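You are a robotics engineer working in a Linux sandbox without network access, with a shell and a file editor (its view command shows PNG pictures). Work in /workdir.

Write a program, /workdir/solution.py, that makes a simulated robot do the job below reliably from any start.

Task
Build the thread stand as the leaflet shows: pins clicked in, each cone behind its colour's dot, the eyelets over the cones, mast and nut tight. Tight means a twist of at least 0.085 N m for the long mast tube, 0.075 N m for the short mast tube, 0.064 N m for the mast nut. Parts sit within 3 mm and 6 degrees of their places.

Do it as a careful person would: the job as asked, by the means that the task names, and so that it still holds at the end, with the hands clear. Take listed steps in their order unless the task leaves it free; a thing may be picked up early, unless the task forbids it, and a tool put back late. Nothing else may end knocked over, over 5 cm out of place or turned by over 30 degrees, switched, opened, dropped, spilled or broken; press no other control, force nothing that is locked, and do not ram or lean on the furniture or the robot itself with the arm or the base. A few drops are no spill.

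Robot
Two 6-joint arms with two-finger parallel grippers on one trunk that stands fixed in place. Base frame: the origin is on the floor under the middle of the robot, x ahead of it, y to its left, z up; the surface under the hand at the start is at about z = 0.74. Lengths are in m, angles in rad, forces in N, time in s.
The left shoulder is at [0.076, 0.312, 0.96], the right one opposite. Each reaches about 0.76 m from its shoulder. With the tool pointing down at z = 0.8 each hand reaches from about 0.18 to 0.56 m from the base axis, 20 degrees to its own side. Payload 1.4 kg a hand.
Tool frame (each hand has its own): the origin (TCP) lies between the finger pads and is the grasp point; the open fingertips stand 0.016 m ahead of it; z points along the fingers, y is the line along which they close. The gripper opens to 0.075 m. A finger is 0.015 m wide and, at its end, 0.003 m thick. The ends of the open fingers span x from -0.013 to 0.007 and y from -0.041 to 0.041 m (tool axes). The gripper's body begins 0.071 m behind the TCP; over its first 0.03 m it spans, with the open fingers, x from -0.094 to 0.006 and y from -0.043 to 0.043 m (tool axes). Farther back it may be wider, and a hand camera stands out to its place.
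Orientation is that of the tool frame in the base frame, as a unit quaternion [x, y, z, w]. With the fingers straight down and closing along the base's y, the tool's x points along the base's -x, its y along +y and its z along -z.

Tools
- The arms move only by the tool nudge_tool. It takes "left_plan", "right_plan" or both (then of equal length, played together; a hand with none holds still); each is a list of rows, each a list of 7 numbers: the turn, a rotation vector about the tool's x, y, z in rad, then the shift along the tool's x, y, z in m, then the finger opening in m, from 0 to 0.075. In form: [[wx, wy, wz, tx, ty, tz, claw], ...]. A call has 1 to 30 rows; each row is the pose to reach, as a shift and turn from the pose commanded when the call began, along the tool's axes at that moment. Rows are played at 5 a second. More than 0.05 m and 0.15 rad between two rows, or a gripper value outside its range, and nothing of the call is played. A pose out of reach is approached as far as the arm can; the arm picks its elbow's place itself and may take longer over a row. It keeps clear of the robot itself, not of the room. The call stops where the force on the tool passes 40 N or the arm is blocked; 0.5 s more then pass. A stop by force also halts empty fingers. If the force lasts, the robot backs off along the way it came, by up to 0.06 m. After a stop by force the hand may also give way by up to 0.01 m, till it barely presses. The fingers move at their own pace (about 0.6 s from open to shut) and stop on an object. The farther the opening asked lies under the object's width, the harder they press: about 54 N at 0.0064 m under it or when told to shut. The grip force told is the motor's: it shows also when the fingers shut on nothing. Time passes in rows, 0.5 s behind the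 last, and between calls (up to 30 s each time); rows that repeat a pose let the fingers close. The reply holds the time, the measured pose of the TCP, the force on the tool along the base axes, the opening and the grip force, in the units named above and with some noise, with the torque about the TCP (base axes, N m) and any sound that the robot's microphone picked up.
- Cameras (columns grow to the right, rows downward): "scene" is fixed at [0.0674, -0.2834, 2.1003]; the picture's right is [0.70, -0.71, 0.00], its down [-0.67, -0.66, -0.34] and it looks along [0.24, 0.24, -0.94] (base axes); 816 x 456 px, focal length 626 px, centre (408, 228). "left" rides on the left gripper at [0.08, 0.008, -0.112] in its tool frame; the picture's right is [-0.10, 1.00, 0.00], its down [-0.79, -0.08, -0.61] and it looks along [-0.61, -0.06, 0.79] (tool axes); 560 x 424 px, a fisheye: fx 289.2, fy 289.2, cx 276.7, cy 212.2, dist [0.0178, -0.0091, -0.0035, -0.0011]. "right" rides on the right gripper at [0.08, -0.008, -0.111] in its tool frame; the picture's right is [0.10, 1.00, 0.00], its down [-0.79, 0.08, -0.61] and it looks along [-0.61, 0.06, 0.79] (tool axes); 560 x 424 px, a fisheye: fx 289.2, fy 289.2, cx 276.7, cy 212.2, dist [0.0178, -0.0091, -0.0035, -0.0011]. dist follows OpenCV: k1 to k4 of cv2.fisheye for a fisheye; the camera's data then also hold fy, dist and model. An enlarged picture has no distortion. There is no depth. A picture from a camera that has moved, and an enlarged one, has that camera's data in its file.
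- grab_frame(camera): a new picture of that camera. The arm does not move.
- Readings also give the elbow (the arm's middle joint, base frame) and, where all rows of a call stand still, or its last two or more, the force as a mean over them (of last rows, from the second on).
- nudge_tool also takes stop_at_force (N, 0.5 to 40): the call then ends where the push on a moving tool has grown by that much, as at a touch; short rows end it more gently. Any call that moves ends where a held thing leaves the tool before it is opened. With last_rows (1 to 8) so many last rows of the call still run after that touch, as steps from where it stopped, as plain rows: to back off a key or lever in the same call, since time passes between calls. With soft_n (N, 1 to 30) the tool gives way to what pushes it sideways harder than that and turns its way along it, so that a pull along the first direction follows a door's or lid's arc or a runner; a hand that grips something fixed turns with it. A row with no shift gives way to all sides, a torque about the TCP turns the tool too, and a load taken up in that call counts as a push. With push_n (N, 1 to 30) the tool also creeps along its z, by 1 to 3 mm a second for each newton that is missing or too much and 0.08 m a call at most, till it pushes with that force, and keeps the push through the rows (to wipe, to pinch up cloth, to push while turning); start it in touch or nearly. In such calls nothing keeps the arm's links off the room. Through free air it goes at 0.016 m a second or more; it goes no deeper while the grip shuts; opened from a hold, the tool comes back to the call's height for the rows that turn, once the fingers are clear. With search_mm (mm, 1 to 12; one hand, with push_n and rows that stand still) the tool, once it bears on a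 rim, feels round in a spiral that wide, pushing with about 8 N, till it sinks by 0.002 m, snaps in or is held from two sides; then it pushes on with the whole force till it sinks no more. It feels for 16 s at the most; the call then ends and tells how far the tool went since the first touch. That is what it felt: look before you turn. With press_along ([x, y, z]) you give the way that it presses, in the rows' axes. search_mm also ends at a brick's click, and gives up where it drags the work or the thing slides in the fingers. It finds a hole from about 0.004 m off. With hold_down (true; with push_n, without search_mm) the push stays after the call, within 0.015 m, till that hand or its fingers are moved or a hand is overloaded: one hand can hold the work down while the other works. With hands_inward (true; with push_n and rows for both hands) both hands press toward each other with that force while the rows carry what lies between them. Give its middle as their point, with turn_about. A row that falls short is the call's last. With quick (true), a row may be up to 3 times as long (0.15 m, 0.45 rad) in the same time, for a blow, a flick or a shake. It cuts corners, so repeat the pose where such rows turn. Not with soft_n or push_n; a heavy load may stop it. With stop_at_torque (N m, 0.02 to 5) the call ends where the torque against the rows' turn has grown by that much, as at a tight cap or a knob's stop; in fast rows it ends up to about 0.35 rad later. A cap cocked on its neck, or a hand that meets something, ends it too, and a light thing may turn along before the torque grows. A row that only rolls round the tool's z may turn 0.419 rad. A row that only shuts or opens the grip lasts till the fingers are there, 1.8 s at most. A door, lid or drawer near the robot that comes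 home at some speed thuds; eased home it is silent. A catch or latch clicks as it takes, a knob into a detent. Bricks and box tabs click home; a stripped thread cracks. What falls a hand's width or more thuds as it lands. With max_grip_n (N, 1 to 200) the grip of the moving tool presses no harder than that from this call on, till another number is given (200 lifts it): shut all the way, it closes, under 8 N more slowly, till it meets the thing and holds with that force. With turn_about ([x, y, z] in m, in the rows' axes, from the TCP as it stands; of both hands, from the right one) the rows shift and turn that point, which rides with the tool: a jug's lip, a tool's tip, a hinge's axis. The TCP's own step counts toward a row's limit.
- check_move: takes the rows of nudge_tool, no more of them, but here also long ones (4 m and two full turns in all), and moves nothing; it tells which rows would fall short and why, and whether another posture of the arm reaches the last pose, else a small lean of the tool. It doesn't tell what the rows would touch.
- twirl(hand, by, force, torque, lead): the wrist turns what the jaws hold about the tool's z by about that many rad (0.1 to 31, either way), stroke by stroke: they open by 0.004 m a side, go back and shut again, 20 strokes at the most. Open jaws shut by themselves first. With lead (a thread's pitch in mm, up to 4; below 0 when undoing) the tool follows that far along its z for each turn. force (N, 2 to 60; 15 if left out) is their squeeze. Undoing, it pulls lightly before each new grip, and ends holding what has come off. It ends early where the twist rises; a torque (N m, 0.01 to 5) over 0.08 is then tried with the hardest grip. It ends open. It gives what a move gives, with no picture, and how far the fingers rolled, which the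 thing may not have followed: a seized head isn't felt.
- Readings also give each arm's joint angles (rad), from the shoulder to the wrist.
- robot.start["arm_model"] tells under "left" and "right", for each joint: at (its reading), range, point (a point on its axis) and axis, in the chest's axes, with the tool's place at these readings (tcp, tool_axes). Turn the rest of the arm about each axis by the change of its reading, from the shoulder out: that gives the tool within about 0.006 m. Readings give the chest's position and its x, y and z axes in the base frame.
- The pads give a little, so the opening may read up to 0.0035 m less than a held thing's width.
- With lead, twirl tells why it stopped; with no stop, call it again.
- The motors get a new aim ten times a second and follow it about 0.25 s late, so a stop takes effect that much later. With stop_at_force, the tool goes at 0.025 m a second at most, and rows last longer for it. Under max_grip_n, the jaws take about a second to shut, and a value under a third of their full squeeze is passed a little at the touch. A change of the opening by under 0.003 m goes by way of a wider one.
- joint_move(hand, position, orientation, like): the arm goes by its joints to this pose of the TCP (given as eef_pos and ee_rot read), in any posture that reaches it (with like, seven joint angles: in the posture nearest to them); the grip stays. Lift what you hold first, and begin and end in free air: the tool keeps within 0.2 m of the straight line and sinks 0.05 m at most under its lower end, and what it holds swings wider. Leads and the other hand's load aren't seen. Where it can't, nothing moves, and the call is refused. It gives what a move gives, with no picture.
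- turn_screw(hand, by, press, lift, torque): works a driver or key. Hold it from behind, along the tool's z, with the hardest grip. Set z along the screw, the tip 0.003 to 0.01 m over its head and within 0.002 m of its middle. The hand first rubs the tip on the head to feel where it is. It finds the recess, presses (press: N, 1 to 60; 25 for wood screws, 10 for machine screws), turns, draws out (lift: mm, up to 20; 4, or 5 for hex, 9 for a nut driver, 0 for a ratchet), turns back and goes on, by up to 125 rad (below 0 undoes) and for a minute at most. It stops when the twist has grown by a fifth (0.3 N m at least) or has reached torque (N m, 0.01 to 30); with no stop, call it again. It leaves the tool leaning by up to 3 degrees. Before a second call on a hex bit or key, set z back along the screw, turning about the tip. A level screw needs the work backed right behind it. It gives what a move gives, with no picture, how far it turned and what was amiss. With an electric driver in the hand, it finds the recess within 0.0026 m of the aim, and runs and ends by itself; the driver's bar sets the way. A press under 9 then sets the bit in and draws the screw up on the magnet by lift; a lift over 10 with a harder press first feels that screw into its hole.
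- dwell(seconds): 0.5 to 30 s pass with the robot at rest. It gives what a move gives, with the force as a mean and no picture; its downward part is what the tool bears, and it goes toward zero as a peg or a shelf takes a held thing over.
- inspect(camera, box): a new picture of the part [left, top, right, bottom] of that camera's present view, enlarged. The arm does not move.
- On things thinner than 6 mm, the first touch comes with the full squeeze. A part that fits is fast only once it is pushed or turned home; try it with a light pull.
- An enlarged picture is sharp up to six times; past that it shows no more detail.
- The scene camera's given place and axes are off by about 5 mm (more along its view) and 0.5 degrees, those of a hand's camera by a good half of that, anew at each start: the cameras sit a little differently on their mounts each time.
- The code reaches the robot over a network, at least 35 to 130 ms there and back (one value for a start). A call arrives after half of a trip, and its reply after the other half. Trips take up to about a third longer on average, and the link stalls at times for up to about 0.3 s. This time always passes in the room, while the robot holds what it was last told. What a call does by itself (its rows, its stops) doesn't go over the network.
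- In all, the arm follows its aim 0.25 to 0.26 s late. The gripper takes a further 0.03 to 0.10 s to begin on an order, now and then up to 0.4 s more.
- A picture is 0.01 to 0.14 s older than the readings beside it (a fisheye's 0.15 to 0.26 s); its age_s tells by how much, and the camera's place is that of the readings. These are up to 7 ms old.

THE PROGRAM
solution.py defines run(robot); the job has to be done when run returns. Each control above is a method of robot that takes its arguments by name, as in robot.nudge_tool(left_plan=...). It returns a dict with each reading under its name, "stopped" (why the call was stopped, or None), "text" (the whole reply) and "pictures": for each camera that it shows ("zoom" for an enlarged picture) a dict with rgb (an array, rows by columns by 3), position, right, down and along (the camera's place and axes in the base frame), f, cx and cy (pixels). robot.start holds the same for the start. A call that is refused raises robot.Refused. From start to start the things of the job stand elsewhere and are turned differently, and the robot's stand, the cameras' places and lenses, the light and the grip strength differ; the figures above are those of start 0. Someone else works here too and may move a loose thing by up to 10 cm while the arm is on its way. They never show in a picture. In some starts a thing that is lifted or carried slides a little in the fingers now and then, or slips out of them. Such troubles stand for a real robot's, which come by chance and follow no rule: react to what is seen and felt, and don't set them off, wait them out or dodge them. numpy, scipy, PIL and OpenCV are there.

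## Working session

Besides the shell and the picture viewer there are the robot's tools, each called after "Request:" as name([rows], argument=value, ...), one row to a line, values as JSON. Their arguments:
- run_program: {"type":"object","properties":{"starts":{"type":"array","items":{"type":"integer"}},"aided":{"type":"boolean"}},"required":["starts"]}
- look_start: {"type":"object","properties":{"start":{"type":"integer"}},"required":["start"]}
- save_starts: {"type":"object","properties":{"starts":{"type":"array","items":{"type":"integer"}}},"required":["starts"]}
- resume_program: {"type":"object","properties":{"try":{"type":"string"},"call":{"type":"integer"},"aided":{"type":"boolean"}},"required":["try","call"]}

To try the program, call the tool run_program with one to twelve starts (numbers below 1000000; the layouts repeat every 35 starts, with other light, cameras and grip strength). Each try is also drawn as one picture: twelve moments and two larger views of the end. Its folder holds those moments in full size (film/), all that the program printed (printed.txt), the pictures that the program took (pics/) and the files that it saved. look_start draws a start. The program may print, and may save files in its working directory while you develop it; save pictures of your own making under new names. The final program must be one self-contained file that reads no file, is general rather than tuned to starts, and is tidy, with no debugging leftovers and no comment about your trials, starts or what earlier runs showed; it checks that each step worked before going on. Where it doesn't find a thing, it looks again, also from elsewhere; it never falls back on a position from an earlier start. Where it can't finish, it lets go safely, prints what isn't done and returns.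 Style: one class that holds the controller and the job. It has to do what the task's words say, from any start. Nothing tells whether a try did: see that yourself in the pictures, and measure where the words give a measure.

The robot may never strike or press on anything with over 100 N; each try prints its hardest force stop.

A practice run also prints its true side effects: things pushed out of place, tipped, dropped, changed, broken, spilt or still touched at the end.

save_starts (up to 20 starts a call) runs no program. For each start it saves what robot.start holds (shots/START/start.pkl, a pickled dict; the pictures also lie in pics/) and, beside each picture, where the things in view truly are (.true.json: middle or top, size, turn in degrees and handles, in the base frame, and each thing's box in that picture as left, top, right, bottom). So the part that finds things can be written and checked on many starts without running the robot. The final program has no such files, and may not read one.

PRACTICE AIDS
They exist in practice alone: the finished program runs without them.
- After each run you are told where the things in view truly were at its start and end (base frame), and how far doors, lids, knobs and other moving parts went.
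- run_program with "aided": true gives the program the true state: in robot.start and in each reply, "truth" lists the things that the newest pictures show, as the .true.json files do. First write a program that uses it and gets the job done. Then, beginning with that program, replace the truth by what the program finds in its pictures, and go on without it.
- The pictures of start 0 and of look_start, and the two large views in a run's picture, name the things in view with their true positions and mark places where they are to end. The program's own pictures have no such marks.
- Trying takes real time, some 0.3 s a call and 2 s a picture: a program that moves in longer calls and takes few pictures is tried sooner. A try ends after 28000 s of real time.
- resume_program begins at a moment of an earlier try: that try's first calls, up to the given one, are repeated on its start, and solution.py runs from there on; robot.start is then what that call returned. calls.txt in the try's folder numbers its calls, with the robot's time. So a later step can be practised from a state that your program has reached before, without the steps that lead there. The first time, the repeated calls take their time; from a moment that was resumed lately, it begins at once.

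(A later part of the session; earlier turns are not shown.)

```bash
cd /workdir; sed -n 301,600p src/m_class.py
```

```text
        arm = self.arms[side]
        if box is None:
            view = view_of(self.call('grab_frame', camera=side)['pictures'][side])
        else:
            view = view_of(self.call('inspect', camera=side, box=[int(round(v)) for v in box])['pictures']['zoom'])
        view.side, view.past_hand = side, self.free_mask(side)
        view.q = backward(arm.links, view.told @ inverse(arm.mount))[0]
        return self.place_view(view)

    def zoom(self, side, points, margin=20):
        """An enlarged picture that shows these points."""
        arm = self.arms[side]
        pixels = to_pixels(arm.lens, carry(inverse(self.tool(side) @ arm.eye), np.reshape(points, (-1, 3))))
        size = np.array(arm.lens.rgb.shape[1::-1])
        low = np.clip(pixels.min(axis=0) - margin, 0, size - 30)
        return self.take(side, [*low, *np.clip(pixels.max(axis=0) + margin, low + 30, size)])

    def free_mask(self, side):
        """Which pixels of a hand's camera see past its own gripper."""
        arm, gap = self.arms[side], round(self.gap(side) / 0.003) * 0.003
        if gap not in arm.masks:
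            arm.masks[gap] = unhidden(arm.lens, arm.eye, gripper(gap).solids[:8])
        return arm.masks[gap]

    def screens(self, side, skip=(), own=True):
        """The solids that may hide something from a hand's camera."""
        other = OTHER[side]
        return np.vstack([solids_at(gripper(self.gap(side)).solids[:7 * own], self.tool(side)), self.trunk(side),
                          solids_at(gripper(self.gap(other)).solids, self.tool(other))]
                         + [solids_at(shape.solids, frame) for shape, frame in self.known(skip)])

    def outlooks(self, side, middles, dips, reaches, step=15):
        """Reachable tool poses from which the camera has a point in the clear part of its picture."""
        heading, dip, reach = (grid.ravel() for grid in np.meshgrid(np.arange(-150, 151, step) * DEG, np.array(dips) * DEG, reaches))
        eyes = np.reshape(middles, (-1, 1, 3)) - reach[:, None] * leaning(heading, np.pi / 2 - dip)[:, :, 2]
        turns = leaning(heading, np.pi / 2 - dip - 18 * DEG)
        tools = pose(eyes - turns @ self.arms[side].eye[:3, 3], turns).reshape(-1, 4, 4)
        return tools[self.joints_for(side, tools)[1] > 0.08]

    def in_sight(self, side, tools, points):
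        """For each tool pose and each point, whether the camera would show it past the gripper."""
        arm = self.arms[side]
        local = carry(inverse(tools @ arm.eye), points)
        shown = (sample(self.free_mask(side), to_pixels(arm.lens, local)) > 0.99) & (local[..., 2] > 0.05)
        for row, eye in zip(shown, (tools @ arm.eye)[:, :3, 3]):
            row[row] = ~blocked(self.trunk(side), eye, points[row], 0.005)[:, 0]
        return shown

    def go_to_best(self, side, tools, costs, suits=lambda tool: True):
        """Takes a hand to the cheapest of some poses that is clear and suits. Gives that pose's number, or None."""
        around, failures = self.surroundings(side), 0
        for k in np.argsort(costs):
            if costs[k] == np.inf or failures == 3:
                break
            if self.clearance(side, tools[k:k + 1], self.gap(side), around)[0] > 0.02 and suits(tools[k]):
                if self.travel(side, tools[k]):
                    return k
                failures += 1
        return None

    def journey(self, side, tools):
        """How far the joints have to turn for each of these poses."""
        arm = self.arms[side]
        return np.abs(self.joints_for(side, tools)[0] - backward(arm.links, arm.aim)[0]).max(axis=-1)

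    def look_at(self, sides, points, skip=(), eyes=(), dips=(35, 50, 65, 80, 100)):
        """Takes one of some hands to where its camera shows all of some points, and from another direction than
        from the given eyes. Gives that hand, or None."""
        middle, options = np.mean(points, axis=0), []
        for side in sides:
            tools = self.outlooks(side, middle, dips, np.array([0.19, 0.23, 0.28, 0.34]) + 0.7 * np.ptp(points, axis=0).max() ** 1.5)
            sights = middle - (tools @ self.arms[side].eye)[:, :3, 3]
            alike = np.max((unit(sights) @ unit(middle - np.reshape(eyes, (-1, 3))).T) ** 2, axis=1, initial=0)
            costs = 2 * alike + 3 * np.linalg.norm(sights, axis=1) + 0.1 * self.journey(side, tools)
            options.append((side, tools, np.where(self.in_sight(side, tools, points).all(axis=1), costs, np.inf)))
        for side, tools, costs in sorted(options, key=lambda option: option[2].min(initial=np.inf)):
            if len(sides) > 1:
                self.park(OTHER[side])
            screens, eye = self.screens(side, skip, own=False), self.arms[side].eye[:3, 3]
            if self.go_to_best(side, tools, costs, lambda tool: not blocked(screens, carry(tool, eye), points, 0.004).any()) is not None:
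                return side
        return None

    # ------------------------------------------------------------ getting to know the arms and the table

    def find_fingertips(self, view):
        """Learns from a picture of the open fingers how the camera really sits on the hand."""
        arm = self.arms[view.side]
        fit = fit_shape(FINGERTIPS, np.eye(4), [(Record(rgb=view.rgb, f=view.f, bend=view.bend, centre=view.centre, pose=arm.mount), [])], slides(0.003, 0.003, 0.003))
        if fit.share > 0.7:
            arm.eye_shifts.append(fit.frame[:3, 3])
            arm.eye = shifted(arm.mount, -np.median(arm.eye_shifts, axis=0))

    def learn_from(self, view):
        """Fits the arm's errors anew if the view shows the plate's marks."""
        arm = self.arms[view.side]
        if len(arm.eye_shifts) < 3:
            self.find_fingertips(view)
        marks, pixels = match_marks(self.place_view(view))
        if len(marks) >= 5:
            arm.sightings.append(Record(q=view.q, points=MARKS[marks], rays=local_rays(view, pixels)))
            arm.fit = fit_errors(arm)
        return view

    def find_plate(self, side):
        """Looks about until the plate shows, and makes its frame the one that this arm works in."""
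        arm = self.arms[side]
        for middle in ((0.03, 0), (0.03, 0.15), (0.03, -0.15), (-0.1, 0), (0.15, 0), (0.03, 0.3), (0.03, -0.3)):
            tools = self.outlooks(side, [*middle, 0], (55, 65), (0.33, 0.38))
            if self.go_to_best(side, tools, np.abs(tools[:, 0, 1]) + 3 * tools[:, 0, 3]) is not None:
                view = self.take(side)
                plate = plate_in(view, 0.0)
                if plate is not None:
                    for one in (arm, self.arms[OTHER[side]]):
                        one.root = one.root if one.sightings else inverse(plate) @ one.root
                    return self.learn_from(view)
        raise RuntimeError('the base plate is not to be seen')

    def calibrate(self, side):
        """Looks at the plate's marks in postures as unlike as can be, to learn where the hand truly is."""
        arm = self.arms[side]
        views = [self.find_plate(side)]
        for _ in range(12):
            if len(arm.sightings) >= 8:
                break
            middles = list(itertools.product([-0.018], (-0.15, -0.06, 0, 0.06, 0.15), (0, 0.06)))
            tools = self.outlooks(side, middles, (22, 33, 45, 60, 75), (0.21, 0.27, 0.33))
            tools = tools[self.in_sight(side, tools, MARKS).all(axis=1)]
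            so_far = np.eye(18) + information(arm, np.array([view.q for view in views])).sum(axis=0)
            gains = np.linalg.slogdet(so_far + information(arm, self.joints_for(side, tools)[0]))[1]
            if self.go_to_best(side, tools, 0.1 * self.journey(side, tools) - gains) is not None:
                views.append(self.learn_from(self.take(side)))
        if len(arm.sightings) < 4:
            raise RuntimeError("the %s camera does not make out the plate's marks" % side)
        return views

    def survey(self, cells, views=(), times=3, most=16, learn=False):
        """Takes pictures until each of some places has been seen from several directions."""
        views, middles = list(views), cells[np.unique(np.rint(cells[:, :2] / 0.11), axis=0, return_index=True)[1]]

        def sights(eyes, shown):
            ways = cells - eyes[:, None]
            return unit(ways) * (shown & (np.linalg.norm(ways, axis=2) < 0.45) & (unit(ways)[..., 2] < -0.55))[..., None]

        def worth(ways, earlier):
            return np.linalg.norm(ways, axis=-1) * np.clip((1 - np.einsum('...nd,vnd->...nv', ways, earlier).max(axis=-1)) / 0.08, 0, 1)

        options = {}
        for side in SIDES:
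            tools = self.outlooks(side, middles, (50, 62, 75), (0.28, 0.34), 30)
            tools = tools[tools[:, 2, 3] > 0.16]
            options[side] = tools, sights((tools @ self.arms[side].eye)[:, :3, 3], self.in_sight(side, tools, cells))
        for _ in range(most):
            earlier, need = np.zeros((1, len(cells), 3)), np.full(len(cells), float(times))
            for view in views:
                ways = sights(view.pose[None, :3, 3], sample(view.free, project(view, cells)[None]) > 0.99)
                earlier, need = np.vstack([earlier, ways]), np.maximum(need - worth(ways[0], earlier), 0)
            gains = {side: worth(ways, earlier) @ need / (1 + 0.1 * self.journey(side, tools)) for side, (tools, ways) in options.items()}
            side = max(SIDES, key=lambda side: gains[side].max(initial=0) * (1.3 if views and views[-1].side == side else 1))
            tools, ways = options[side]
            if gains[side].max(initial=0) < 0.04 * len(cells):
                break
            self.park(OTHER[side])
            k = self.go_to_best(side, tools, np.where(gains[side] > 0.02 * len(cells), -gains[side], np.inf))
            if k is None:
                options[side] = tools[:0], ways[:0]
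            else:
                views.append(self.learn_from(self.take(side)) if learn else self.take(side))
        return [self.place_view(view) for view in views]

    def find_trunk(self):
        """Settles where the robot's trunk is, by looking over its front edge with both cameras."""
        base, sights = np.mean([base_of(arm) for arm in self.arms.values()], axis=0), []
        base[2, 3] = TABLE - TABLE_HEIGHT
        for side in SIDES[::-1]:
            self.park(OTHER[side])
            if self.travel(side, base @ pose([0.21, 0.12 * SIGN[side], 1.0], leaning(0, 0))):
                self.play(side, [self.aim(side)] * 2)
                view = self.take(side)
                view.free = view.past_hand
                sights.append((view, []))
        fit = fit_shape(TRUNK, base, sights, slides(0.008))
        print('trunk', len(sights), mm(base[:3, 3]), mm(fit.frame[:3, 3]), round(fit.share, 2), round(fit.seen))  #DBG
        self.base = fit.frame if fit.share > 0.3 else base

    def take_stock(self):
        """Gets to know both arms, looks over the table and finds every part."""
        views = []
        for side in SIDES:
            self.park(OTHER[side])
            views += self.calibrate(side)
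        self.find_trunk()
        views = self.survey(table_cells(0.04), views, times=4, learn=True)
        edge = find_leaflet(views)
        if edge is not None:
            self.leaflet = carry(edge, LEAFLET / 1000)
        self.search(views, table_cells(0.005))
        for part in self.parts[1:]:
            for place in HANDLING[part.kind].rests:
                part.home = part.frame
                self.fixtures.append(carry(part.frame, [*place, 0]) * [1, 1, 0] + BOARD * UP + SHAPES['rest'].cloud)

    def candidates(self, kind, colour, count, views, cells):
        """Where some pictures seem to show a kind of part, apart from the parts whose places are known."""
        known = [carry(frame, piece) for shape, frame in self.known() for piece in shape.pieces]
        if kind == 'arm':
            found = find_arm(views, cells, known)
        elif hasattr(SHAPES[kind], 'shaft'):
            found = find_rods(kind, views, cells, known, count)
        else:
            found = find_blobs(kind, colour or 'dark', views, cells, known, count)
        leaflet = faces_of(1000 * self.leaflet)[None]
        return sorted((one for one in found if outside(leaflet, one.frame[:3, 3]) > 0), key=lambda one: -one.score)

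    def look_closer(self, part, frame):
        """Looks from near by and from several sides at what may be a part. Gives the best fit of its outline."""
        shape, sides, views, sights = SHAPES[part.kind], SIDES, [], []
        middle = carry(frame, shape.middle)
        for _ in range(3):
            side = self.look_at(sides, carry(frame, shape.middle + np.outer([-0.3, 0.3], shape.span)), (), [view.pose[:3, 3] for view in views])
            if side:
                sides = [side]
                views.append(self.take(side))
                sights.append(self.sight(side, part, frame, middle + circle(8, 0.5 * shape.span.min() + 0.012)))
        guesses = [one.frame for one in self.candidates(part.kind, part.colour, 1, views, table_cells(0.004, middle, 0.12 if part.kind == 'arm' else 0.02))]
        fits = [fit_views(shape, guess, sights, slides(0.0025, 0.0025, 0.002) + sways(part, guess, 0.02 if guess[2, 2] > 0.99 else 0.05))
                for guess in [frame, *guesses]]
        print('    closer', sides, len(sights), *['%s %d %.2f %s' % (mm(carry(f.frame, shape.middle)), np.arccos(min(1, f.frame[2, 2])) / DEG, f.share, self.tr(part, f.frame)) for f in [max(fits, key=lambda fit: fit.share)]])  #DBG
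        return max(fits, key=lambda fit: fit.share)

    def find(self, part, views, cells, dismissed):
        """Gives a part the pose of the likeliest candidate that bears a closer look; so too the like parts that are missing."""
        shape, lost = SHAPES[part.kind], [one for one in self.missing() if (one.kind, one.colour) == (part.kind, part.colour)]
        for one in self.candidates(part.kind, part.colour, len(lost) + 3, views, cells):
            middle, room = carry(one.frame, shape.middle), 0.7 * shape.span.min() + 0.004
            taken = [carry(frame, other.middle) for other, frame in self.known()]
            if lost and one.score > FAINT and np.linalg.norm(taken + dismissed - middle, axis=1).min() > room:
                print('   cand', part.kind, part.colour, np.round(middle * 1000), round(np.degrees(np.arccos(min(1, one.frame[2, 2])))), round(one.score, 2), self.tr(part, one.frame))  #DBG
                if one.score < SURE or one.frame[2, 2] < 0.99:
                    fit = self.look_closer(part, one.frame)
                    one = Record(frame=settled(shape, fit.frame) if fit.share > 0.28 else one.frame, score=one.score + (fit.share - 0.2) * (fit.seen > 20))
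                if one.score < LIKELY or np.linalg.norm(taken - carry(one.frame, shape.middle), axis=1).min() < room:
                    dismissed.append(middle)
                else:
                    lost.pop().frame = one.frame

    def search(self, views, cells):
        """Finds every part whose place is not known, taking more pictures for as long as one is missing."""
        for attempt in range(5):
            for part in {(part.kind, part.colour): part for part in self.missing()}.values():
                self.find(part, views, cells, [])
                for view in views:
                    view.maps.clear()
            if not self.missing():
                self.searching = False
                return
            cells = table_cells(0.005)
            views = self.survey(table_cells(0.04), views if attempt % 2 == 0 else (), times=4 + attempt // 2)
        raise RuntimeError('a %s is not to be found' % self.missing()[0].kind)

    def find_again(self, part, place):
        """Looks for a part that is not where it was thought to be, first round that place."""
        part.frame = part.seat = None
        for side in SIDES:
            self.park(side, OPEN)
        self.searching = True
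        self.search(self.survey(table_cells(0.03, place, 0.13)), table_cells(0.005, place, 0.16))

    def keep_watch(self):
        """Looks whether the parts that stand about loose are still where they were, and finds those that are not."""
        for side in SIDES:
            self.park(side, OPEN)
        loose = [part for part in self.parts if part.seat is None and part.kind in ('cone', 'holder')]
        views = [Record(**{**vars(self.take(side)), 'reach': 0.7}) for side in SIDES if loose]
        for part in loose:
            shape, middle = SHAPES[part.kind], carry(part.frame, SHAPES[part.kind].middle)
            others = [carry(frame, piece) for other, frame in self.known([part]) for piece in other.pieces]
            clear = [view for view in (without(view, others, middle) for view in views) if shown(view, carry(part.frame, shape.hull)).mean() > 0.5]
            score = functools.partial(silhouette_scores, shape, part.colour or 'dark', views=3 * clear)
            print('   watch', part.kind, part.colour, len(clear), round(improve(shape, score, middle, part.frame[:3, 2], 0.004, 0).score, 2), self.tr(part, part.frame))  #DBG
            if clear and improve(shape, score, middle, part.frame[:3, 2], 0.004, 0).score < FAINT and self.look_closer(part, part.frame).share < FAINT:
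                self.find_again(part, middle)

    def missing(self):
        return [part for part in self.parts if part.frame is None]
```

```bash
cd /workdir; cat src/n_plan.py
```

```text
    # ------------------------------------------------------------ choosing grips

    def efforts(self, side, part, tools, rise, twist=None):
        """How tight it gets, at the joints' limits, near other things and for the camera's view past the trunk, to come to
        tool poses along the fingers or from above, and to twist there about a point. Infinite where it cannot be done,
        or where the same row holds a better pose."""
        paths = [tools, tools @ pose(-STAND_OFF * UP), shifted(tools, rise * UP), tools @ pose(-STAND_OFF / 2 * UP), shifted(tools, rise / 2 * UP)]
        paths = np.stack(paths + [swung(tools, twist, -angle) for angle in (0.4, 0.8) if twist is not None], axis=-3)
        room, askew = self.joints_for(side, paths)[1].min(axis=-1), np.abs(tools[..., 2, 1])
        across = np.logaddexp(0, 10 * (0.05 - SIGN[side] * carry(tools, -0.2 * UP)[..., 1]))
        sight = np.outer(np.linspace(0.2, 0.8, 9), self.arms[side].eye[:3, 3] - STAND_OFF * UP)
        hidden = 0.02 / outside(self.trunk(side)[:1], carry(tools, sight)).min(axis=-1).clip(0.004, 0.02) - 1
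        least = np.where((room > 0.03) & (askew < 0.35), 0.05 / np.clip(room, 0.03, 0.5) + askew + 0.3 * across + hidden, np.inf)
        for barred in self.arms[side].barred:
            least[np.abs((tools - barred) * [1, 1, 1, 12]).max(axis=(-2, -1)) < 0.2] = np.inf
        around, efforts = self.surroundings(side, [part], alone=True), np.full(room.shape, np.inf)
        rows, gap = np.arange(len(least)), HANDLING[part.kind].opening
        for best in np.argsort(least, axis=1).T:
            worth = least[rows, best] + 0.6 < (np.inf if part.kind == 'arm' else efforts.min(axis=1))
            row, column, clear = rows[worth], best[worth], np.full(worth.sum(), 0.02)
            for step in range(paths.shape[2]):
                if (clear > 0.003).any():
                    live = clear > 0.003
                    clear[live] = np.minimum(clear[live], self.clearance(side, paths[row[live], column[live], step], gap, around))
            efforts[row, column] = np.where(clear > 0.003, least[row, column] + 0.008 / clear.clip(0.003), np.inf)
        return efforts

    def seat_efforts(self, side, part, errand, grasps):
        """The efforts of bringing a part to its seat with each of some grasps, and how far above the seat to let go."""
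        handling, seat = HANDLING[part.kind], self.plate @ errand.seat
        efforts = np.array([40 * early + self.efforts(side, part, shifted(seat, early * UP) @ grasps, errand.depth + HOVER - early,
                                                      seat[:3, 3] if handling.thread else None) for early in handling.early])
        return efforts.min(axis=0), handling.early[efforts.argmin(axis=0)]

    def pick_efforts(self, part, frame):
        """For each hand and each grasp: the tool's pose and the effort of taking a part up from a pose, or of putting it there."""
        tools = (frame if part.kind == 'arm' else levelled(frame)) @ HANDLING[part.kind].grasps
        return tools, np.array([self.efforts(side, part, tools, LIFT) for side in SIDES])

    def best_pick(self, part, picks, then):
        """The hand and the grasp that best serve both to take a part up and for what follows."""
        (tools, efforts), handling = picks, HANDLING[part.kind]
        total = efforts + (then if part.kind == 'arm' else then.min(axis=-1, keepdims=True)) + handling.costs
        hand, *k = np.unravel_index(total.argmin(), total.shape)
        return Record(part=part, side=SIDES[hand], tool=tools[tuple(k)], grasp=handling.grasps[tuple(k)], effort=total.min(), stages=[], rough=False)

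    def resting_places(self, part, axes=None):
        """Poses in which a part can be put down: in its own rest, or on free, level ground (there with given axes, if any)."""
        shape, cells = SHAPES[part.kind], table_cells(0.015)
        if part.home is not None:
            yield part.home
        things = np.vstack([carry(frame, other.cloud) for other, frame in self.known([part])] + self.fixtures)
        room = np.minimum(cdist(cells[:, :2], things[:, :2]).min(axis=1), np.minimum(cells[:, 0] + 0.19, 0.1 - cells[:, 0]))
        room = np.minimum(room, outside(self.trunk('left'), cells + 0.05 * UP) - 0.06)
        votes = (np.minimum(room, 0.07) - 0.08 * np.abs(cells[:, 1])) * (room > 0.025)
        lying = list(circle(8, np.cos(shape.taper)) - np.sin(shape.taper) * UP) if part.kind != 'arm' else []
        for axis, k in itertools.product(axes or [UP] * HANDLING[part.kind].stands + lying, peaks(cells, votes, 0.07, 0, 7)):
            frame = resting(shape, cells[k], axis)
            if cdist(carry(frame, shape.cloud)[:, :2], things[:, :2]).min() > 0.012:
                yield frame

    def plan_regrip(self, part, picks, seating):
        """How to take a part up and where to put it down, so that it can then be gripped for its seat."""
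        best = Record(effort=np.inf)
        for count, stage in enumerate(self.resting_places(part) if picks[1].min() < np.inf else ()):
            staging = self.pick_efforts(part, stage)
            plan = self.best_pick(part, picks, staging[1])
            plan.effort += self.best_pick(part, staging, seating).effort
            if plan.effort < best.effort:
                best, plan.stages = plan, [stage]
            if best.effort < 4 + 0.3 * count:
                break
        return best

    def plan_fetch(self, part, seating):
        """How to pinch a stubby part just to get it out into the open: round its middle, or where it lies, squarely by its foot."""
        frame, middle = part.frame, SHAPES[part.kind].middle
        tools = (levelled(frame) @ pose(middle / 2) if lies(frame) else pose(carry(frame, middle))) @ PINCHES
        efforts = np.array([self.efforts(side, part, tools, LIFT) for side in SIDES]) + 0.5 * (1 + tools[..., 2, 2]) * lies(frame)
        hand, *k = np.unravel_index(efforts.argmin(), efforts.shape)
        stages = [stage for stage in self.resting_places(part, None if lies(frame) else [frame[:3, 2]]) if lies(stage) == lies(frame)]
        stages.sort(key=lambda stage: self.best_pick(part, self.pick_efforts(part, stage), seating).effort)
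        return Record(part=part, side=SIDES[hand], tool=tools[tuple(k)], grasp=inverse(frame) @ tools[tuple(k)],
                      effort=efforts.min(), stages=stages, rough=True)

    def plan(self, parts, errand):
        """Which of some like parts to take and how; where no grasp serves for both ends, also where to put it down between."""
        seating = np.array([self.seat_efforts(side, parts[0], errand, HANDLING[errand.kind].grasps)[0] for side in SIDES])
        picks = [self.pick_efforts(part, part.frame) for part in parts]
        plans = [self.best_pick(part, pick, seating) for part, pick in zip(parts, picks)]
        for part, pick in zip(parts, picks):
            if min(plan.effort for plan in plans) == np.inf:
                plans.append(self.plan_regrip(part, pick, seating))
            if min(plan.effort for plan in plans) == np.inf and errand.kind in ('holder', 'nut'):
                plans.append(self.plan_fetch(part, seating))
        best = min(plans, key=lambda plan: plan.effort)
        if best.effort == np.inf:
            raise RuntimeError('no grip reaches the %s and its seat' % errand.name)
        return best

    def plan_strokes(self, part):
        """The hand, and its poses about a threaded part's axis, for the longest strokes that there is room for."""
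        handling, headings, best = HANDLING[part.kind], np.arange(24, -25, -1) * STROKE_STEP, Record(merit=0)
        height, ahead = handling.hold
        for side, lean in itertools.product(SIDES, np.array([45, 35, 25, 52]) * DEG):
            around = self.surroundings(side, [part], alone=True)
            grasps = pose((height + 0.0005) * UP, leaning(headings, lean)) @ pose(-ahead * UP)
            tools = pose(self.frame_of(part)[:3, 3]) @ np.array([grasps, grasps @ pose(-0.035 * UP)])
            q, room = self.joints_for(side, tools)
            room = np.minimum(room.clip(max=0.15), 14 * self.clearance(side, tools.reshape(-1, 4, 4), handling.opening, around).reshape(2, -1))
            swings = np.abs(np.diff(q[0, :, :4], axis=0)).max(axis=1).clip(0.13)
            for first, last in itertools.combinations(np.flatnonzero(room.min(axis=0) > 0.04), 2):
                least, ends = room[0, first:last + 1].min(), headings[[first, last]]
                merit = 1 + np.ptp(ends) + 5 * (least - swings[first:last].max()) - 0.6 * abs(lean - 45 * DEG) - 0.1 * SIGN[side] * ends.sum()
                if least > 0.04 and 5 < last - first < 18 and merit > best.merit:
                    best = Record(merit=merit, side=side, grasps=grasps[first:last + 1])
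        if not best.merit:
            raise RuntimeError('there is no room to turn the %s' % part.kind)
        return best
```

```bash
cd /workdir; sed -n 1,250p src/o_job.py
```

```text
    # ------------------------------------------------------------ taking up and putting down

    def holds(self, side):
        return not self.slipped and self.gap(side) > 0.4 * HANDLING[self.arms[side].held.kind].width

    def sight(self, side, part, frame, more=()):
        """An enlarged picture of a part in a pose, with what may hide it there."""
        return self.zoom(side, [*carry(frame, SHAPES[part.kind].cloud), *more], 25), self.screens(side, [part])

    def pick_up(self, plan):
        """Takes up a part as planned, after a last look at it. True if the hand then holds it."""
        part, side, arm = plan.part, plan.side, self.arms[plan.side]
        handling, shape, frame = HANDLING[part.kind], SHAPES[part.kind], plan.tool @ inverse(plan.grasp)
        self.park(OTHER[side])
        if not self.travel(side, plan.tool @ pose(-STAND_OFF * UP), handling.opening):
            arm.barred.append(plan.tool)
            return False
        usual = np.array(slides(0.0025, 0.0025, 0.001) + sways(part, frame, 0.03))
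        fit = fit_either(shape, frame, [self.sight(side, part, frame)], usual, usual * [1.5, 1.5, 3, 1.7, 1.7, 1.7])
        print('  pick', side, 'at', mm(frame[:3, 3]), 'axis', frame[:3, 2].round(2), 'fit', mm(fit.frame[:3, 3] - frame[:3, 3]), round(fit.share, 2), round(fit.seen))  #DBG
        hold = plan.grasp[2, 3] * UP
        confirmed = part.doubted is not None and np.abs((frame - part.doubted)[:3, 2:] * [1, 30]).max() < 0.18
        if fit.share > 0.3:
            frame = fit.frame if part.kind == 'arm' or lies(frame) else shifted(frame, carry(fit.frame, hold) - carry(frame, hold))
        elif fit.seen > 10 and not confirmed:
            part.doubted = frame
            self.find_again(part, frame[:3, 3])
            return False
        part.doubted, tool = None, frame @ plan.grasp
        if self.close_in(side, tool, STAND_OFF):
            self.play(side, [self.aim(side)] * 3, 0.0, max_grip_n=handling.squeeze)
        print('  shut', mm(self.gap(side)), self.reply[side + '_finger_force'], mm(self.tool(side)[:3, 3] - tool[:3, 3]), 'trim', mm(arm.trim), self.tr(part, frame))  #DBG
        if not 0.4 * handling.width < self.gap(side) < handling.width + 0.007:
            arm.barred.append(plan.tool)
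            self.draw_back(side, handling.opening)
            self.find_again(part, frame[:3, 3])
            return False
        part.frame, part.grip, arm.held, self.slipped = frame, inverse(self.tool(side)) @ frame, part, False
        part.grip[1, 3] -= carry(part.grip, hold)[1]
        self.lift(side)
        return True

    def lift(self, side):
        """Lifts the held part until it is clear: straight up, or slanting away where it stands close under the robot's trunk."""
        part = self.arms[side].held
        under = outside(self.trunk(side), carry(part.frame, SHAPES[part.kind].cloud) + LIFT * UP).min() < 0.012
        tools = shifted(self.aim(side), np.outer([0.003, 0.01, 0.02, *np.arange(LIFT, 0.12, 0.015)], [0.6 * under, 0, 1]))
        clear = self.clearance(side, tools[3:], self.gap(side), self.surroundings(side), part) > 0.006
        self.play(side, tools[:4 + np.argmax(clear & (self.joints_for(side, tools[3:])[1] > 0.02))])

    def draw_back(self, side, opening):
        """Eases off, opens the fingers and draws them back."""
        tool = self.tool(side)
        self.play(side, [tool])
        self.play(side, [tool] * 3 + list(tool @ pose(np.outer([-0.1, -0.3, -0.6, -1, -1], STAND_OFF * UP))), opening)

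    def let_go(self, side):
        part = self.arms[side].held
        part.frame, self.arms[side].held = self.frame_of(part), None
        self.draw_back(side, HANDLING[part.kind].opening)

    def spun_grasps(self, part):
        """The grasps that the present grip on a part amounts to, as the part may be turned any way about its axis."""
        return pose(turn=about(2, np.arange(0, 1 if part.kind == 'arm' else 360, 5) * DEG)) @ inverse(part.grip)

    def set_down(self, side, frames):
        """Puts the held part down in the first of some resting poses that it can be brought to."""
        part = self.arms[side].held
        self.park(OTHER[side])
        for frame in frames:
            tools = frame @ self.spun_grasps(part)
            efforts = self.efforts(side, part, tools[None], LIFT)[0]
            tool = tools[efforts.argmin()]
            if efforts.min() < np.inf and self.travel(side, shifted(tool, LIFT * UP)) and self.holds(side):
                depth = REST_DEPTH * (frame is part.home)
                self.come_down(side, tool @ part.grip, depth, (0.025, 0.016, 0.01, 0.006))
                spot = self.enter(side, tool @ part.grip, depth, PECKS) if depth else tool @ part.grip
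                if spot is not None:
                    for height in (0.003, 0, -0.003):
                        self.feed(side, spot, height, 0)
                    self.let_go(side)
            if self.arms[side].held is None or not self.holds(side):
                return
        raise RuntimeError('there is no place to put down the %s' % part.kind)

    # ------------------------------------------------------------ bringing a part to its seat

    def stacked_at(self, seat):
        """The seated parts on a seat's axis."""
        return [part for part in self.parts if part.seat is not None and np.allclose(part.seat[:2, 3], seat[:2, 3])]

    def guide_of(self, errand):
        """The seated part that another one goes onto; None for a hole."""
        return next((part for part in self.stacked_at(errand.seat) if part.kind == errand.guide), None)

    def find_guide(self, view, errand):
        """Where the top of a part's guide is due, and by how much a view shows it elsewhere (None if it does not show)."""
        guide, due = self.guide_of(errand), carry(self.plate, errand.seat[:3, 3] * [1, 1, 0])
        if guide is None:
            marks = carry(self.plate, MARKS)
            free = ~blocked(self.screens(view.side), view.pose[:3, 3], marks + 0.001 * UP, 0.002).any(axis=1)
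            hits, pixels = measure_marks(view, [k for k in np.argsort(np.linalg.norm(marks - due, axis=1))[:4] if free[k]])
            print('   marks', view.side, list(map(int, hits)), mm(on_level(view, pixels, marks[hits, 2:]) - marks[hits]).tolist() if hits else '')  #DBG
            return due, on_level(view, pixels[0], marks[hits[0], 2]) - marks[hits[0]] if hits else None
        shape, frame = SHAPES[guide.kind], self.frame_of(guide)
        fit = fit_shape(shape, frame, [(view, self.screens(view.side, [guide]))],
                        slides(0.0025, 0.0025, 0.001) + sways(guide, frame, 0.015))
        due = carry(frame, shape.height * UP)
        print('   guide', view.side, guide.kind, mm(carry(fit.frame, shape.height * UP) - due), round(fit.share, 2), round(fit.seen))  #DBG
        return due, carry(fit.frame, shape.height * UP) - due if fit.share > 0.4 else None

    def look_down(self, side, errand):
        """A sight of the held part together with the mouth of its guide, and that mouth's place."""
        part, guide = self.arms[side].held or self.arms[OTHER[side]].held, self.guide_of(errand)
        mouth = carry(self.plate, errand.seat[:3, 3] + errand.depth * UP)
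        top = mouth if guide is None else carry(self.frame_of(guide), SHAPES[guide.kind].height * UP)
        more = [top - 0.03 * UP] if guide else [*(top + circle(4, 0.012)), top - [0.045, 0, 0]]
        return self.sight(side, part, self.frame_of(part), more), top

    def line_up(self, side, errand):
        """Measures with both cameras how the held part stands to its guide, and corrects the grip by it.
        Gives how far off its model this arm finds the guide."""
        part, other = self.arms[side].held, OTHER[side]
        shape, frame, tool = SHAPES[part.kind], self.frame_of(part), self.tool(side)
        sight, top = self.look_down(side, errand)
        sights, (due, offset) = [sight], self.find_guide(sight[0], errand)
        if offset is not None and self.look_at([other], np.array([top, frame[:3, 3]]), [part, *self.stacked_at(errand.seat)], [sight[0].pose[:3, 3]], (15, 25, 35, 50)):
            view, screens = self.look_down(other, errand)[0]
            seen = self.find_guide(view, errand)[1]
            if seen is not None:
                sights.append((redirected(view, due + seen, due + offset), screens))
            self.park(other)
        usual = slides(0.002, 0.002, 0.002) + sways(part, frame, 0.03)
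        pivot = np.r_[np.cross(tool[:3, 1], carry(frame, shape.middle) - tool[:3, 3]), tool[:3, 1]]
        slid = usual + [0.2 * pivot] + [[*0.006 * tool[:3, k], 0, 0, 0] for k in (0, 2)]
        fit = fit_either(shape, frame, sights, usual, slid)
        print('   held', len(sights), *[(mm(f.frame[:3, 3] - frame[:3, 3]).tolist(), (f.frame[:2, 2] / DEG).round(1).tolist(), round(float(f.share), 2), round(f.seen)) for f in (fit,)], self.tr(part, fit.frame))  #DBG
        if fit.share > 0.3:
            part.grip = inverse(tool) @ fit.frame
        return np.zeros(3) if offset is None else offset

    def hover(self, side, errand):
        """Brings the held part over its guide. Gives its seat, turned as suits the hand, and how far above it to let go."""
        part = self.arms[side].held
        for _ in range(4):
            grasps = self.spun_grasps(part)
            efforts, early = (row[0] for row in self.seat_efforts(side, part, errand, grasps[None]))
            k, before = efforts.argmin(), part.grip
            seat = self.plate @ errand.seat @ grasps[k] @ part.grip
            print('  hover', round(efforts[k], 2), early[k], 'heading', round(np.degrees(np.arctan2(*(seat @ inverse(before))[[0, 1], 1] * [-1, 1]))))  #DBG
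            if efforts[k] == np.inf or not self.travel(side, shifted(seat, (errand.depth + HOVER) * UP) @ inverse(part.grip)) or not self.holds(side):
                break
            self.come_down(side, seat, errand.depth, (HOVER, HOVER - 0.002, HOVER - 0.004))
            seat = shifted(seat, self.line_up(side, errand))
            if apart(before, part.grip)[0] < 0.007 and np.linalg.norm(before[:3, 2] - part.grip[:3, 2]) < 4 * DEG:
                return seat, early[k]
        return None, None

    def feed(self, side, seat, height, gains):
        """Brings the held part to a height over a pose, and gives the height that it has got to."""
        arm = self.arms[side]
        self.steer(side, shifted(seat, height * UP) @ inverse(arm.held.grip), np.array(gains))
        print('   feed', mm(height), mm(self.frame_of(arm.held)[:3, 3] - seat[:3, 3]), (self.frame_of(arm.held)[:2, 2] / DEG).round(1), self.reply[side + '_force'], mm(arm.trim))  #DBG
        return (self.frame_of(arm.held) - seat)[2, 3]

    def come_down(self, side, seat, depth, heights):
        """Lowers the held part through free air, ever more nearly over the mouth of its seat."""
        for height in heights:
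            self.feed(side, seat, depth + height, (0.6, 0.6, 0.5))

    def enter(self, side, seat, depth, pecks):
        """Sets the held part down on one spot after another until it sinks into the mouth of its seat.
        Gives the seat as shifted to that spot, or None."""
        arm = self.arms[side]
        for spot in shifted(seat, pecks):
            for height in (0.005, 0.003):
                self.feed(side, spot, depth + height, (0.6, 0.6, 0))
            in_air, height, reached = arm.trim, 0.001, 0.001
            while height > min(reached, 0.001) - 0.0058 and reached > -0.0025:
                reached = self.feed(side, spot, depth + height, (0.5, 0.5, 0) if height > -0.002 else 0) - depth
                height -= 0.002
            if not self.holds(side):
                break
            if reached <= -0.0025:
                return spot
            print('   PECK')  #DBG
            self.peek(side, arm.held)  #DBG
            arm.trim = in_air
            self.feed(side, spot, depth + 0.008, 0)
        return None

    def bear_down(self, side, tools, force):
        """Takes the tool through poses while the foot of the held part pushes down with a force."""
        arm = self.arms[side]
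        angles = [pushing(arm, q, arm.held.grip[:3, 3], force) for q in self.joints_for(side, np.array(tools))[0]]
        self.play(side, true_frames(arm, np.array(angles), arm.fit)[0])

    def wiggle(self, side, tool, radius):
        """Takes the held part round a circle and twists it to and fro, as far as there is room, to free it where it binds."""
        part, phase = self.arms[side].held, np.arange(12) * np.pi / 5.5
        foot, around = (tool @ part.grip)[:3, 3], self.surroundings(side)
        for twist in np.array([0] if HANDLING[part.kind].thread else [3] if part.kind == 'arm' else [12, 8, 4]) * DEG:
            ends = swung(self.tool(side), foot, np.array([0, -twist, twist]))
            clear = self.clearance(side, ends, self.gap(side), around)
            if clear.min() > min(0.005, clear[0] - 0.001) and self.joints_for(side, ends)[1].min() > 0.01:
                break
        print('   WIGGLE')  #DBG
        self.bear_down(side, [tool, *shifted(swung(tool, foot, twist * np.sin(2 * phase)), radius * about(2, phase)[:, :, 0]), tool], 2)

    def slide_home(self, side, seat, depth, end):
        """Lowers the held part along its guide to a height over its seat. True if it got there."""
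        arm, trim = self.arms[side], self.arms[side].trim
        for height in (*np.arange(depth - 0.012, end, -0.008), end - 0.002):
            for radius in (0.002, 0.003, 0.004, None):
                reached = self.feed(side, seat, height, (0.2, 0.2, 0))
                if reached < max(height + 0.004, end + 0.002):
                    break
                arm.trim = trim
                if radius is None or not self.holds(side):
                    return False
                self.wiggle(side, shifted(seat, (reached - 0.001) * UP) @ inverse(arm.held.grip), radius)
        arm.trim = trim
        return self.holds(side)

    def press_home(self, side, seat, depth):
        """Presses the held pin into its hole, harder and harder. True if it clicked."""
        part, clicks, height, force = self.arms[side].held, self.clicks, depth - 0.005, 2
        while force < 13 and height > -0.006 and self.clicks == clicks:
            self.bear_down(side, [shifted(seat, height * UP) @ inverse(part.grip)] * 2, force)
            reached = (self.frame_of(part) - seat)[2, 3]
            print('   press', mm(height), force, mm(self.frame_of(part)[:3, 3] - seat[:3, 3]), (self.frame_of(part)[:2, 2] / DEG).round(1), self.reply[side + '_force'])  #DBG
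            height, force = min(height, reached - 0.001), force + (1 if reached < height else 2.5)
        self.feed(side, seat, height, 0)
        return self.clicks > clicks

    def lower(self, side, errand, seat, end, pecks):
        """Brings the held part from over its guide down to a height over its seat. True if it got there."""
        self.come_down(side, seat, errand.depth, (0.013, 0.01, 0.007))
        if errand.guide is None:
            due, offset = self.find_guide(self.look_down(side, errand)[0][0], errand)
            print('   second look', None if offset is None else mm(due + offset - seat[:3, 3])[:2])  #DBG
            seat = seat if offset is None else shifted(seat, (due + offset - seat[:3, 3]) * [1, 1, 0])
        seat = self.enter(side, seat, errand.depth, pecks)
        if seat is None:
            return False
        return self.press_home(side, seat, errand.depth) if errand.kind == 'pin' else self.slide_home(side, seat, errand.depth, end)

    def mount(self, side, errand):
        """Puts the held part on its seat and lets go. Where it will not go on, it stays in the hand."""
```

```bash
cd /workdir; sed -n 251,420p src/o_job.py; cat dev.py
```

```text
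        part = self.arms[side].held
        thread = HANDLING[part.kind].thread
        for count in (7, 7, 19, 19):
            seat, early = self.hover(side, errand)
            if seat is None:
                return
            if self.lower(side, errand, seat, thread.run if thread else early, PECKS[:count]):
                if thread:
                    self.play(side, swung(self.aim(side), seat[:3, 3], -np.arange(1, 7) * 0.13), stop_at_torque=0.2)
                self.let_go(side)
                part.seat = errand.seat
                return
            if not self.holds(side):
                return
            rise = (seat - self.frame_of(part))[2, 3] + errand.depth + HOVER
            self.play(side, shifted(self.tool(side), np.outer(np.linspace(0, rise, 6), UP)))

    def seen_at(self, side, part, frame):
        """Looks whether a part is in a pose, if need be from more sides. Gives where it is; None if it is not about there."""
        shape, sights, best = SHAPES[part.kind], [], Record(share=0.3, frame=None)
        moves = slides(0.002, 0.002, 0.003) + sways(part, frame, 0.02)
        for attempt in range(3):
            if attempt:
                side = self.look_at(SIDES, carry(frame, shape.middle[None]), self.stacked_at(part.seat), [view.pose[:3, 3] for view, _ in sights], (15, 25, 35, 50))
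            if side:
                sights.append(self.sight(side, part, frame))
                fit = fit_views(shape, frame, sights, moves)
                best = fit if fit.share > min(best.share, 0.4) else best
                print('  seen', side, mm(fit.frame[:3, 3] - frame[:3, 3]), (spin_of(fit.frame[:3, :3] @ frame[:3, :3].T) / DEG).round(1), round(fit.share, 2), round(fit.seen), self.tr(part, frame))  #DBG
            if best.share > 0.38 and not self.amiss(part, best.frame, frame):
                break
        return best.frame

    def amiss(self, part, frame, due):
        """Whether a part that is seen in a pose has not gone all the way down, or is turned from where it belongs."""
        turn = abs(spin_of(frame[:3, :3] @ due[:3, :3].T)[2]) if part.kind == 'arm' else 0
        return frame[2, 3] - due[2, 3] > (0.0035 if HANDLING[part.kind].thread else 0.006) or turn > 2 * DEG

    # ------------------------------------------------------------ tightening

    def stroke(self, side, tools, opening):
        """Turns what the fingers pinch through some poses, lets go there and comes back. The fingers slip once it is tight.
        Gives the twist that they last bore: the torque before they open, less the joints' friction that is left after."""
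        self.play(side, tools[1:], pace=0.08)
        twist = self.reply[side + '_wrist_torque'][2]
        print('   stroke', len(tools), mm(self.gap(side)), self.reply[side + '_finger_force'], twist, self.reply[side + '_force'], mm(self.tool(side)[:3, 3] - tools[-1][:3, 3]), mm(self.arms[side].trim), end=' ')  #DBG
        self.play(side, [self.aim(side)] * 2, opening)
        twist -= self.reply[side + '_wrist_torque'][2]
        print('twist %.2f' % twist, [(t['name'][:6], t['yaw']) for t in self.truth if t['centre'][2] > 0.82 and 'cone' not in t['name']])  #DBG
        self.play(side, tools[::-1], pace=0.13)
        self.make_up(side, tools[0], 0.4)
        return twist

    def tighten(self, part):
        """Turns a threaded part, stroke by stroke, until the fingers have twice slipped at well over the twist that is asked."""
        handling, plan = HANDLING[part.kind], self.plan_strokes(part)
        thread, side, seat, sights = handling.thread, plan.side, self.frame_of(part), []
        loose = shifted(seat, thread.run * UP)
        self.park(OTHER[side])
        for grasp in plan.grasps[[-1, 0]]:
            if not self.travel(side, pose(seat[:3, 3]) @ grasp @ pose(-0.035 * UP), handling.opening):
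                raise RuntimeError('the %s cannot be reached for turning' % part.kind)
            self.play(side, [self.aim(side)] * 2)
            sights.append(self.sight(side, part, loose))
        fit = fit_shape(SHAPES[part.kind], loose, sights, slides(0.0025, 0.0025, 0.001) + sways(part, loose, 0.015))
        axis = carry(fit.frame if fit.share > 0.35 else seat, handling.hold[0] * UP)[:2]
        tools = shifted(pose([*axis, seat[2, 3]]) @ plan.grasps, np.outer(np.linspace(0.0005, -0.0005, len(plan.grasps)), UP))
        print('  tighten', side, len(tools), mm(fit.frame[:3, 3] - loose[:3, 3]), round(fit.share, 2), self.tr(part, seat))  #DBG
        turns, twists, steady = 0.0, [], self.close_in(side, tools[0], 0.035)
        while steady and sum(twist > TIGHT for twist in twists[-4:]) < 2:
            self.play(side, [tools[0]] * 2, 0.0, max_grip_n=thread.squeeze * (1.4 if turns > thread.turns + 0.8 else 1))
            steady = turns < 1.6 * thread.turns + 1 and abs(self.gap(side) - handling.width) < 0.005
            if steady:
                sweep = tools[:max(6, int(2 * np.pi * (thread.turns - turns) / STROKE_STEP) * (max(twists[-2:], default=0) < TIGHT))]
                twists.append(self.stroke(side, sweep, handling.opening))
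                turns += (len(sweep) - 1) * STROKE_STEP / (2 * np.pi)
        self.draw_back(side, handling.opening)
        if not steady or turns > 0.8 * thread.turns:
            return steady
        frame = self.seen_at(side, part, seat)
        return frame is not None and not self.amiss(part, frame, seat)

    def locate_plate(self):
        """Measures anew where the plate stands, since turning the mast may shift it a little."""
        eyes = []
        for _ in range(3):
            side = self.look_at(SIDES, MARKS[:4], (), eyes, (45, 55, 65))
            if side:
                view = self.take(side)
                eyes.append(view.pose[:3, 3])
                hits, pixels = match_marks(view)
                hits, pixels = (hits, pixels) if hits else measure_marks(view, range(4))
                if len(hits) >= 3:
                    seen, due = on_level(view, pixels, 0), MARKS[hits]
                    turn = about(2, np.angle(np.vdot(*((points - points.mean(axis=0))[:, :2] @ [1, 1j] for points in (due, seen)))))
                    self.plate = pose(seen.mean(axis=0) - turn @ due.mean(axis=0), turn)
                    print('  plate', side, len(hits), mm(self.plate[:3, 3]), np.degrees(spin_of(turn)[2]).round(2))  #DBG
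                    return

    # ------------------------------------------------------------ the job

    def fit_part(self, errand):
        """Does one step of the leaflet, and sees to it that it worked."""
        thread = HANDLING[errand.kind].thread
        for _ in range(16):
            self.keep_watch()
            plan = self.plan([part for part in self.parts if (part.kind, part.colour) == (errand.kind, errand.colour) and part.seat is None], errand)
            part, side, arm = plan.part, plan.side, self.arms[plan.side]
            print(errand.name, 't', self.reply['t'], 'call', self.calls, side, 'lean', round(np.degrees(np.arccos(-plan.grasp[2, 2]))), round(plan.effort, 1), [mm(f[:3, 3]) for f in plan.stages[:1]], 'ROUGH' * plan.rough)  #DBG
            if not self.pick_up(plan):
                continue
            if self.holds(side) and not plan.stages:
                self.mount(side, errand)
            if arm.held and self.holds(side):
                self.set_down(side, itertools.chain(plan.stages, self.resting_places(part)))
            if arm.held or plan.rough:
                place, arm.held = self.frame_of(part)[:3, 3], None
                self.find_again(part, place)
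            if part.seat is None:
                continue
            if part.kind == 'pin':
                return
            due = shifted(self.frame_of(part), (thread.run if thread else 0) * UP)
            frame = self.seen_at(side, part, due)
            if frame is None:
                self.find_again(part, due[:3, 3])
            elif self.amiss(part, frame, due):
                part.frame, part.seat = frame, None
            elif not thread or self.tighten(part) or self.tighten(part):
                if thread:
                    self.locate_plate()
                return
            else:
                raise RuntimeError('the %s does not draw tight' % errand.name)
        raise RuntimeError('the %s does not go to its seat' % errand.name)

    def withdraw(self):
        """Puts down whatever is still held, and takes both hands clear."""
        for side, arm in self.arms.items():
            try:
                if arm.held and self.holds(side):
                    self.set_down(side, self.resting_places(arm.held))
                self.park(side)
            except (RuntimeError, self.robot.Refused) as trouble:
                print('While withdrawing: %s.' % trouble)

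    def build(self):
        left_to_do = list(ERRANDS)
        try:
            self.take_stock()
            self.stocked()  #DBG
            while left_to_do:
                self.fit_part(left_to_do[0])
                left_to_do.pop(0)
                self.checkpoint('e%d' % (len(ERRANDS) - len(left_to_do)))  #DBG
        except (RuntimeError, self.robot.Refused) as trouble:
            print('Stopped: %s. Not done: %s.' % (trouble, ', '.join(errand.name for errand in left_to_do)))
        self.withdraw()


def run(robot):
    ThreadStandBuilder(robot).build()
import pickle,time,sys,traceback,copy
import numpy as np
from core import *
import core
np.set_printoptions(precision=4,suppress=True,linewidth=200)
KIND={'cone holder':'holder','overlock cone':'cone','thread guide arm':'arm','spool pin':'pin','long mast tube':'long tube','short mast tube':'short tube','mast nut':'nut'}
def mm(v): return np.round(np.asarray(v)*1000,1)
def slim(v):
    d={k:x for k,x in v.__dict__.items() if k not in('maps','rgb','free','past_hand')}; d['whole']=hasattr(v,'free')
    return d
def logged(cls):
    class Dev(cls):
        def __init__(s,robot,resume=None):
            s.log=[]; s.shots=[]; s.calls=0; s.truth=[]
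            if resume:
                s.__dict__.update(pickle.load(open('/workdir/runs/'+resume+'.pkl','rb'))); s.robot=robot
                if 'left_eef_pos' in robot.start: s.reply=robot.start
                for k,a in s.arms.items():
                    if max(np.divide(apart(a.aim,s.read(k)),(0.008,0.08)))>1: print('resync',k,apart(a.aim,s.read(k))); a.aim=s.read(k)
            else:
                super().__init__(robot); s.start0={k:v for k,v in robot.start.items()}
                lt=[t for t in robot.start.get('truth',[]) if t['name']=='long mast tube']
                s.O=np.array([lt[0]['centre'][0]-0.045,lt[0]['centre'][1]+0.18,0.769]) if lt else None
        def call(s,name,**a):
            r=super().call(name,**a); s.calls+=1; s.log.append((name,a,{k:v for k,v in r.items() if k!='pictures'}))
            if r.get('truth'): s.truth=r['truth']
            if r.get('stopped') and 'torque grew' not in r['stopped']: print('   !! call',s.calls,'t',r.get('t'),r['stopped'][:200])
            for l in r['text'].split('\n'):
                if 'out of reach' in l: print('   !! call',s.calls,l[:220])
            if r.get('heard'): print('   heard',r['heard'],'call',s.calls)
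            return r
        def take(s,side,box=None):
            v=super().take(side,box); v.n=s.calls; v.truth=s.truth
            v.state=copy.deepcopy(dict(parts=s.parts,plate=s.plate,held={k:[i for i,p in enumerate(s.parts) if p is a.held] for k,a in s.arms.items()})); v.reply={k:x for k,x in s.reply.items() if k not in('pictures','text','truth')}
            s.shots.append(slim(v)); return v
        def tr(s,part,frame):
            c=[t for t in s.truth if KIND.get(t['name'])==part.kind]
            if not c or s.O is None: return ''
            m=carry(frame,SHAPES[part.kind].middle); t=min(c,key=lambda t:np.linalg.norm(np.array(t['centre'])-s.O-m))
            return 'TRUE %s tilt %d yaw %d'%(mm(np.array(t['centre'])-s.O-m),t['tilt'],t['yaw'])
        PEEK=False
        def peek(s,side,part):
            if s.PEEK:
                F=s.frame_of(part); s.sight(side,part,F,[F[:3,3]-0.012*UP]); print('   peek',s.calls,mm(carry(F,SHAPES[part.kind].middle)),s.tr(part,F))
        def cheat_stock(s):
            views=[]
            for side in SIDES: s.park(OTHER[side]); views+=s.calibrate(side)
            s.find_trunk(); views=s.survey(table_cells(0.04),views,times=2,learn=True); edge=find_leaflet(views)
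            if edge is not None: s.leaflet=carry(edge,LEAFLET/1000)
            import fake
            s.T=s.start0['truth']; roots={k:a.root for k,a in s.arms.items()}; lf=s.leaflet
            s.T=max([s.start0['truth']]+[v['truth'] for v in s.shots],key=len); fake.stock(s,0,0); s.leaflet=lf
            for k,a in s.arms.items(): a.root=roots[k]
        def stocked(s):
            print('STOCK t',s.reply['t'],'cpu',round(time.process_time()),'leaflet',mm(s.leaflet[:2,:2]).tolist())
            for p in s.parts[1:]: print('   ',p.kind,p.colour or '',mm(p.frame[:3,3]),p.frame[:3,2].round(2),s.tr(p,p.frame))
            s.checkpoint('e0')
        def checkpoint(s,name):
            for a in s.arms.values(): a.masks.clear()
            pickle.dump({k:v for k,v in s.__dict__.items() if k not in('robot','log','shots')},open(name+'.pkl','wb')); print('CHECKPOINT',name,'call',s.calls,'t',s.reply['t'],'cpu',round(time.process_time()))
        def dump(s):
            pickle.dump(dict(base=s.base,start=s.start0,log=s.log,views=s.shots,parts=s.parts,arms={k:{a:b for a,b in v.__dict__.items() if a not in('lens','masks')} for k,v in s.arms.items()}),open('log.pkl','wb'))
    return Dev
def session(robot,fn,resume=None):
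    b=logged(ThreadStandBuilder)(robot,resume)
    f=open('out.txt','w',buffering=1); sys.stdout=f
    try: fn(b)
    except Exception: traceback.print_exc(file=f)
    finally: b.dump(); f.close(); sys.stdout=sys.__stdout__
```

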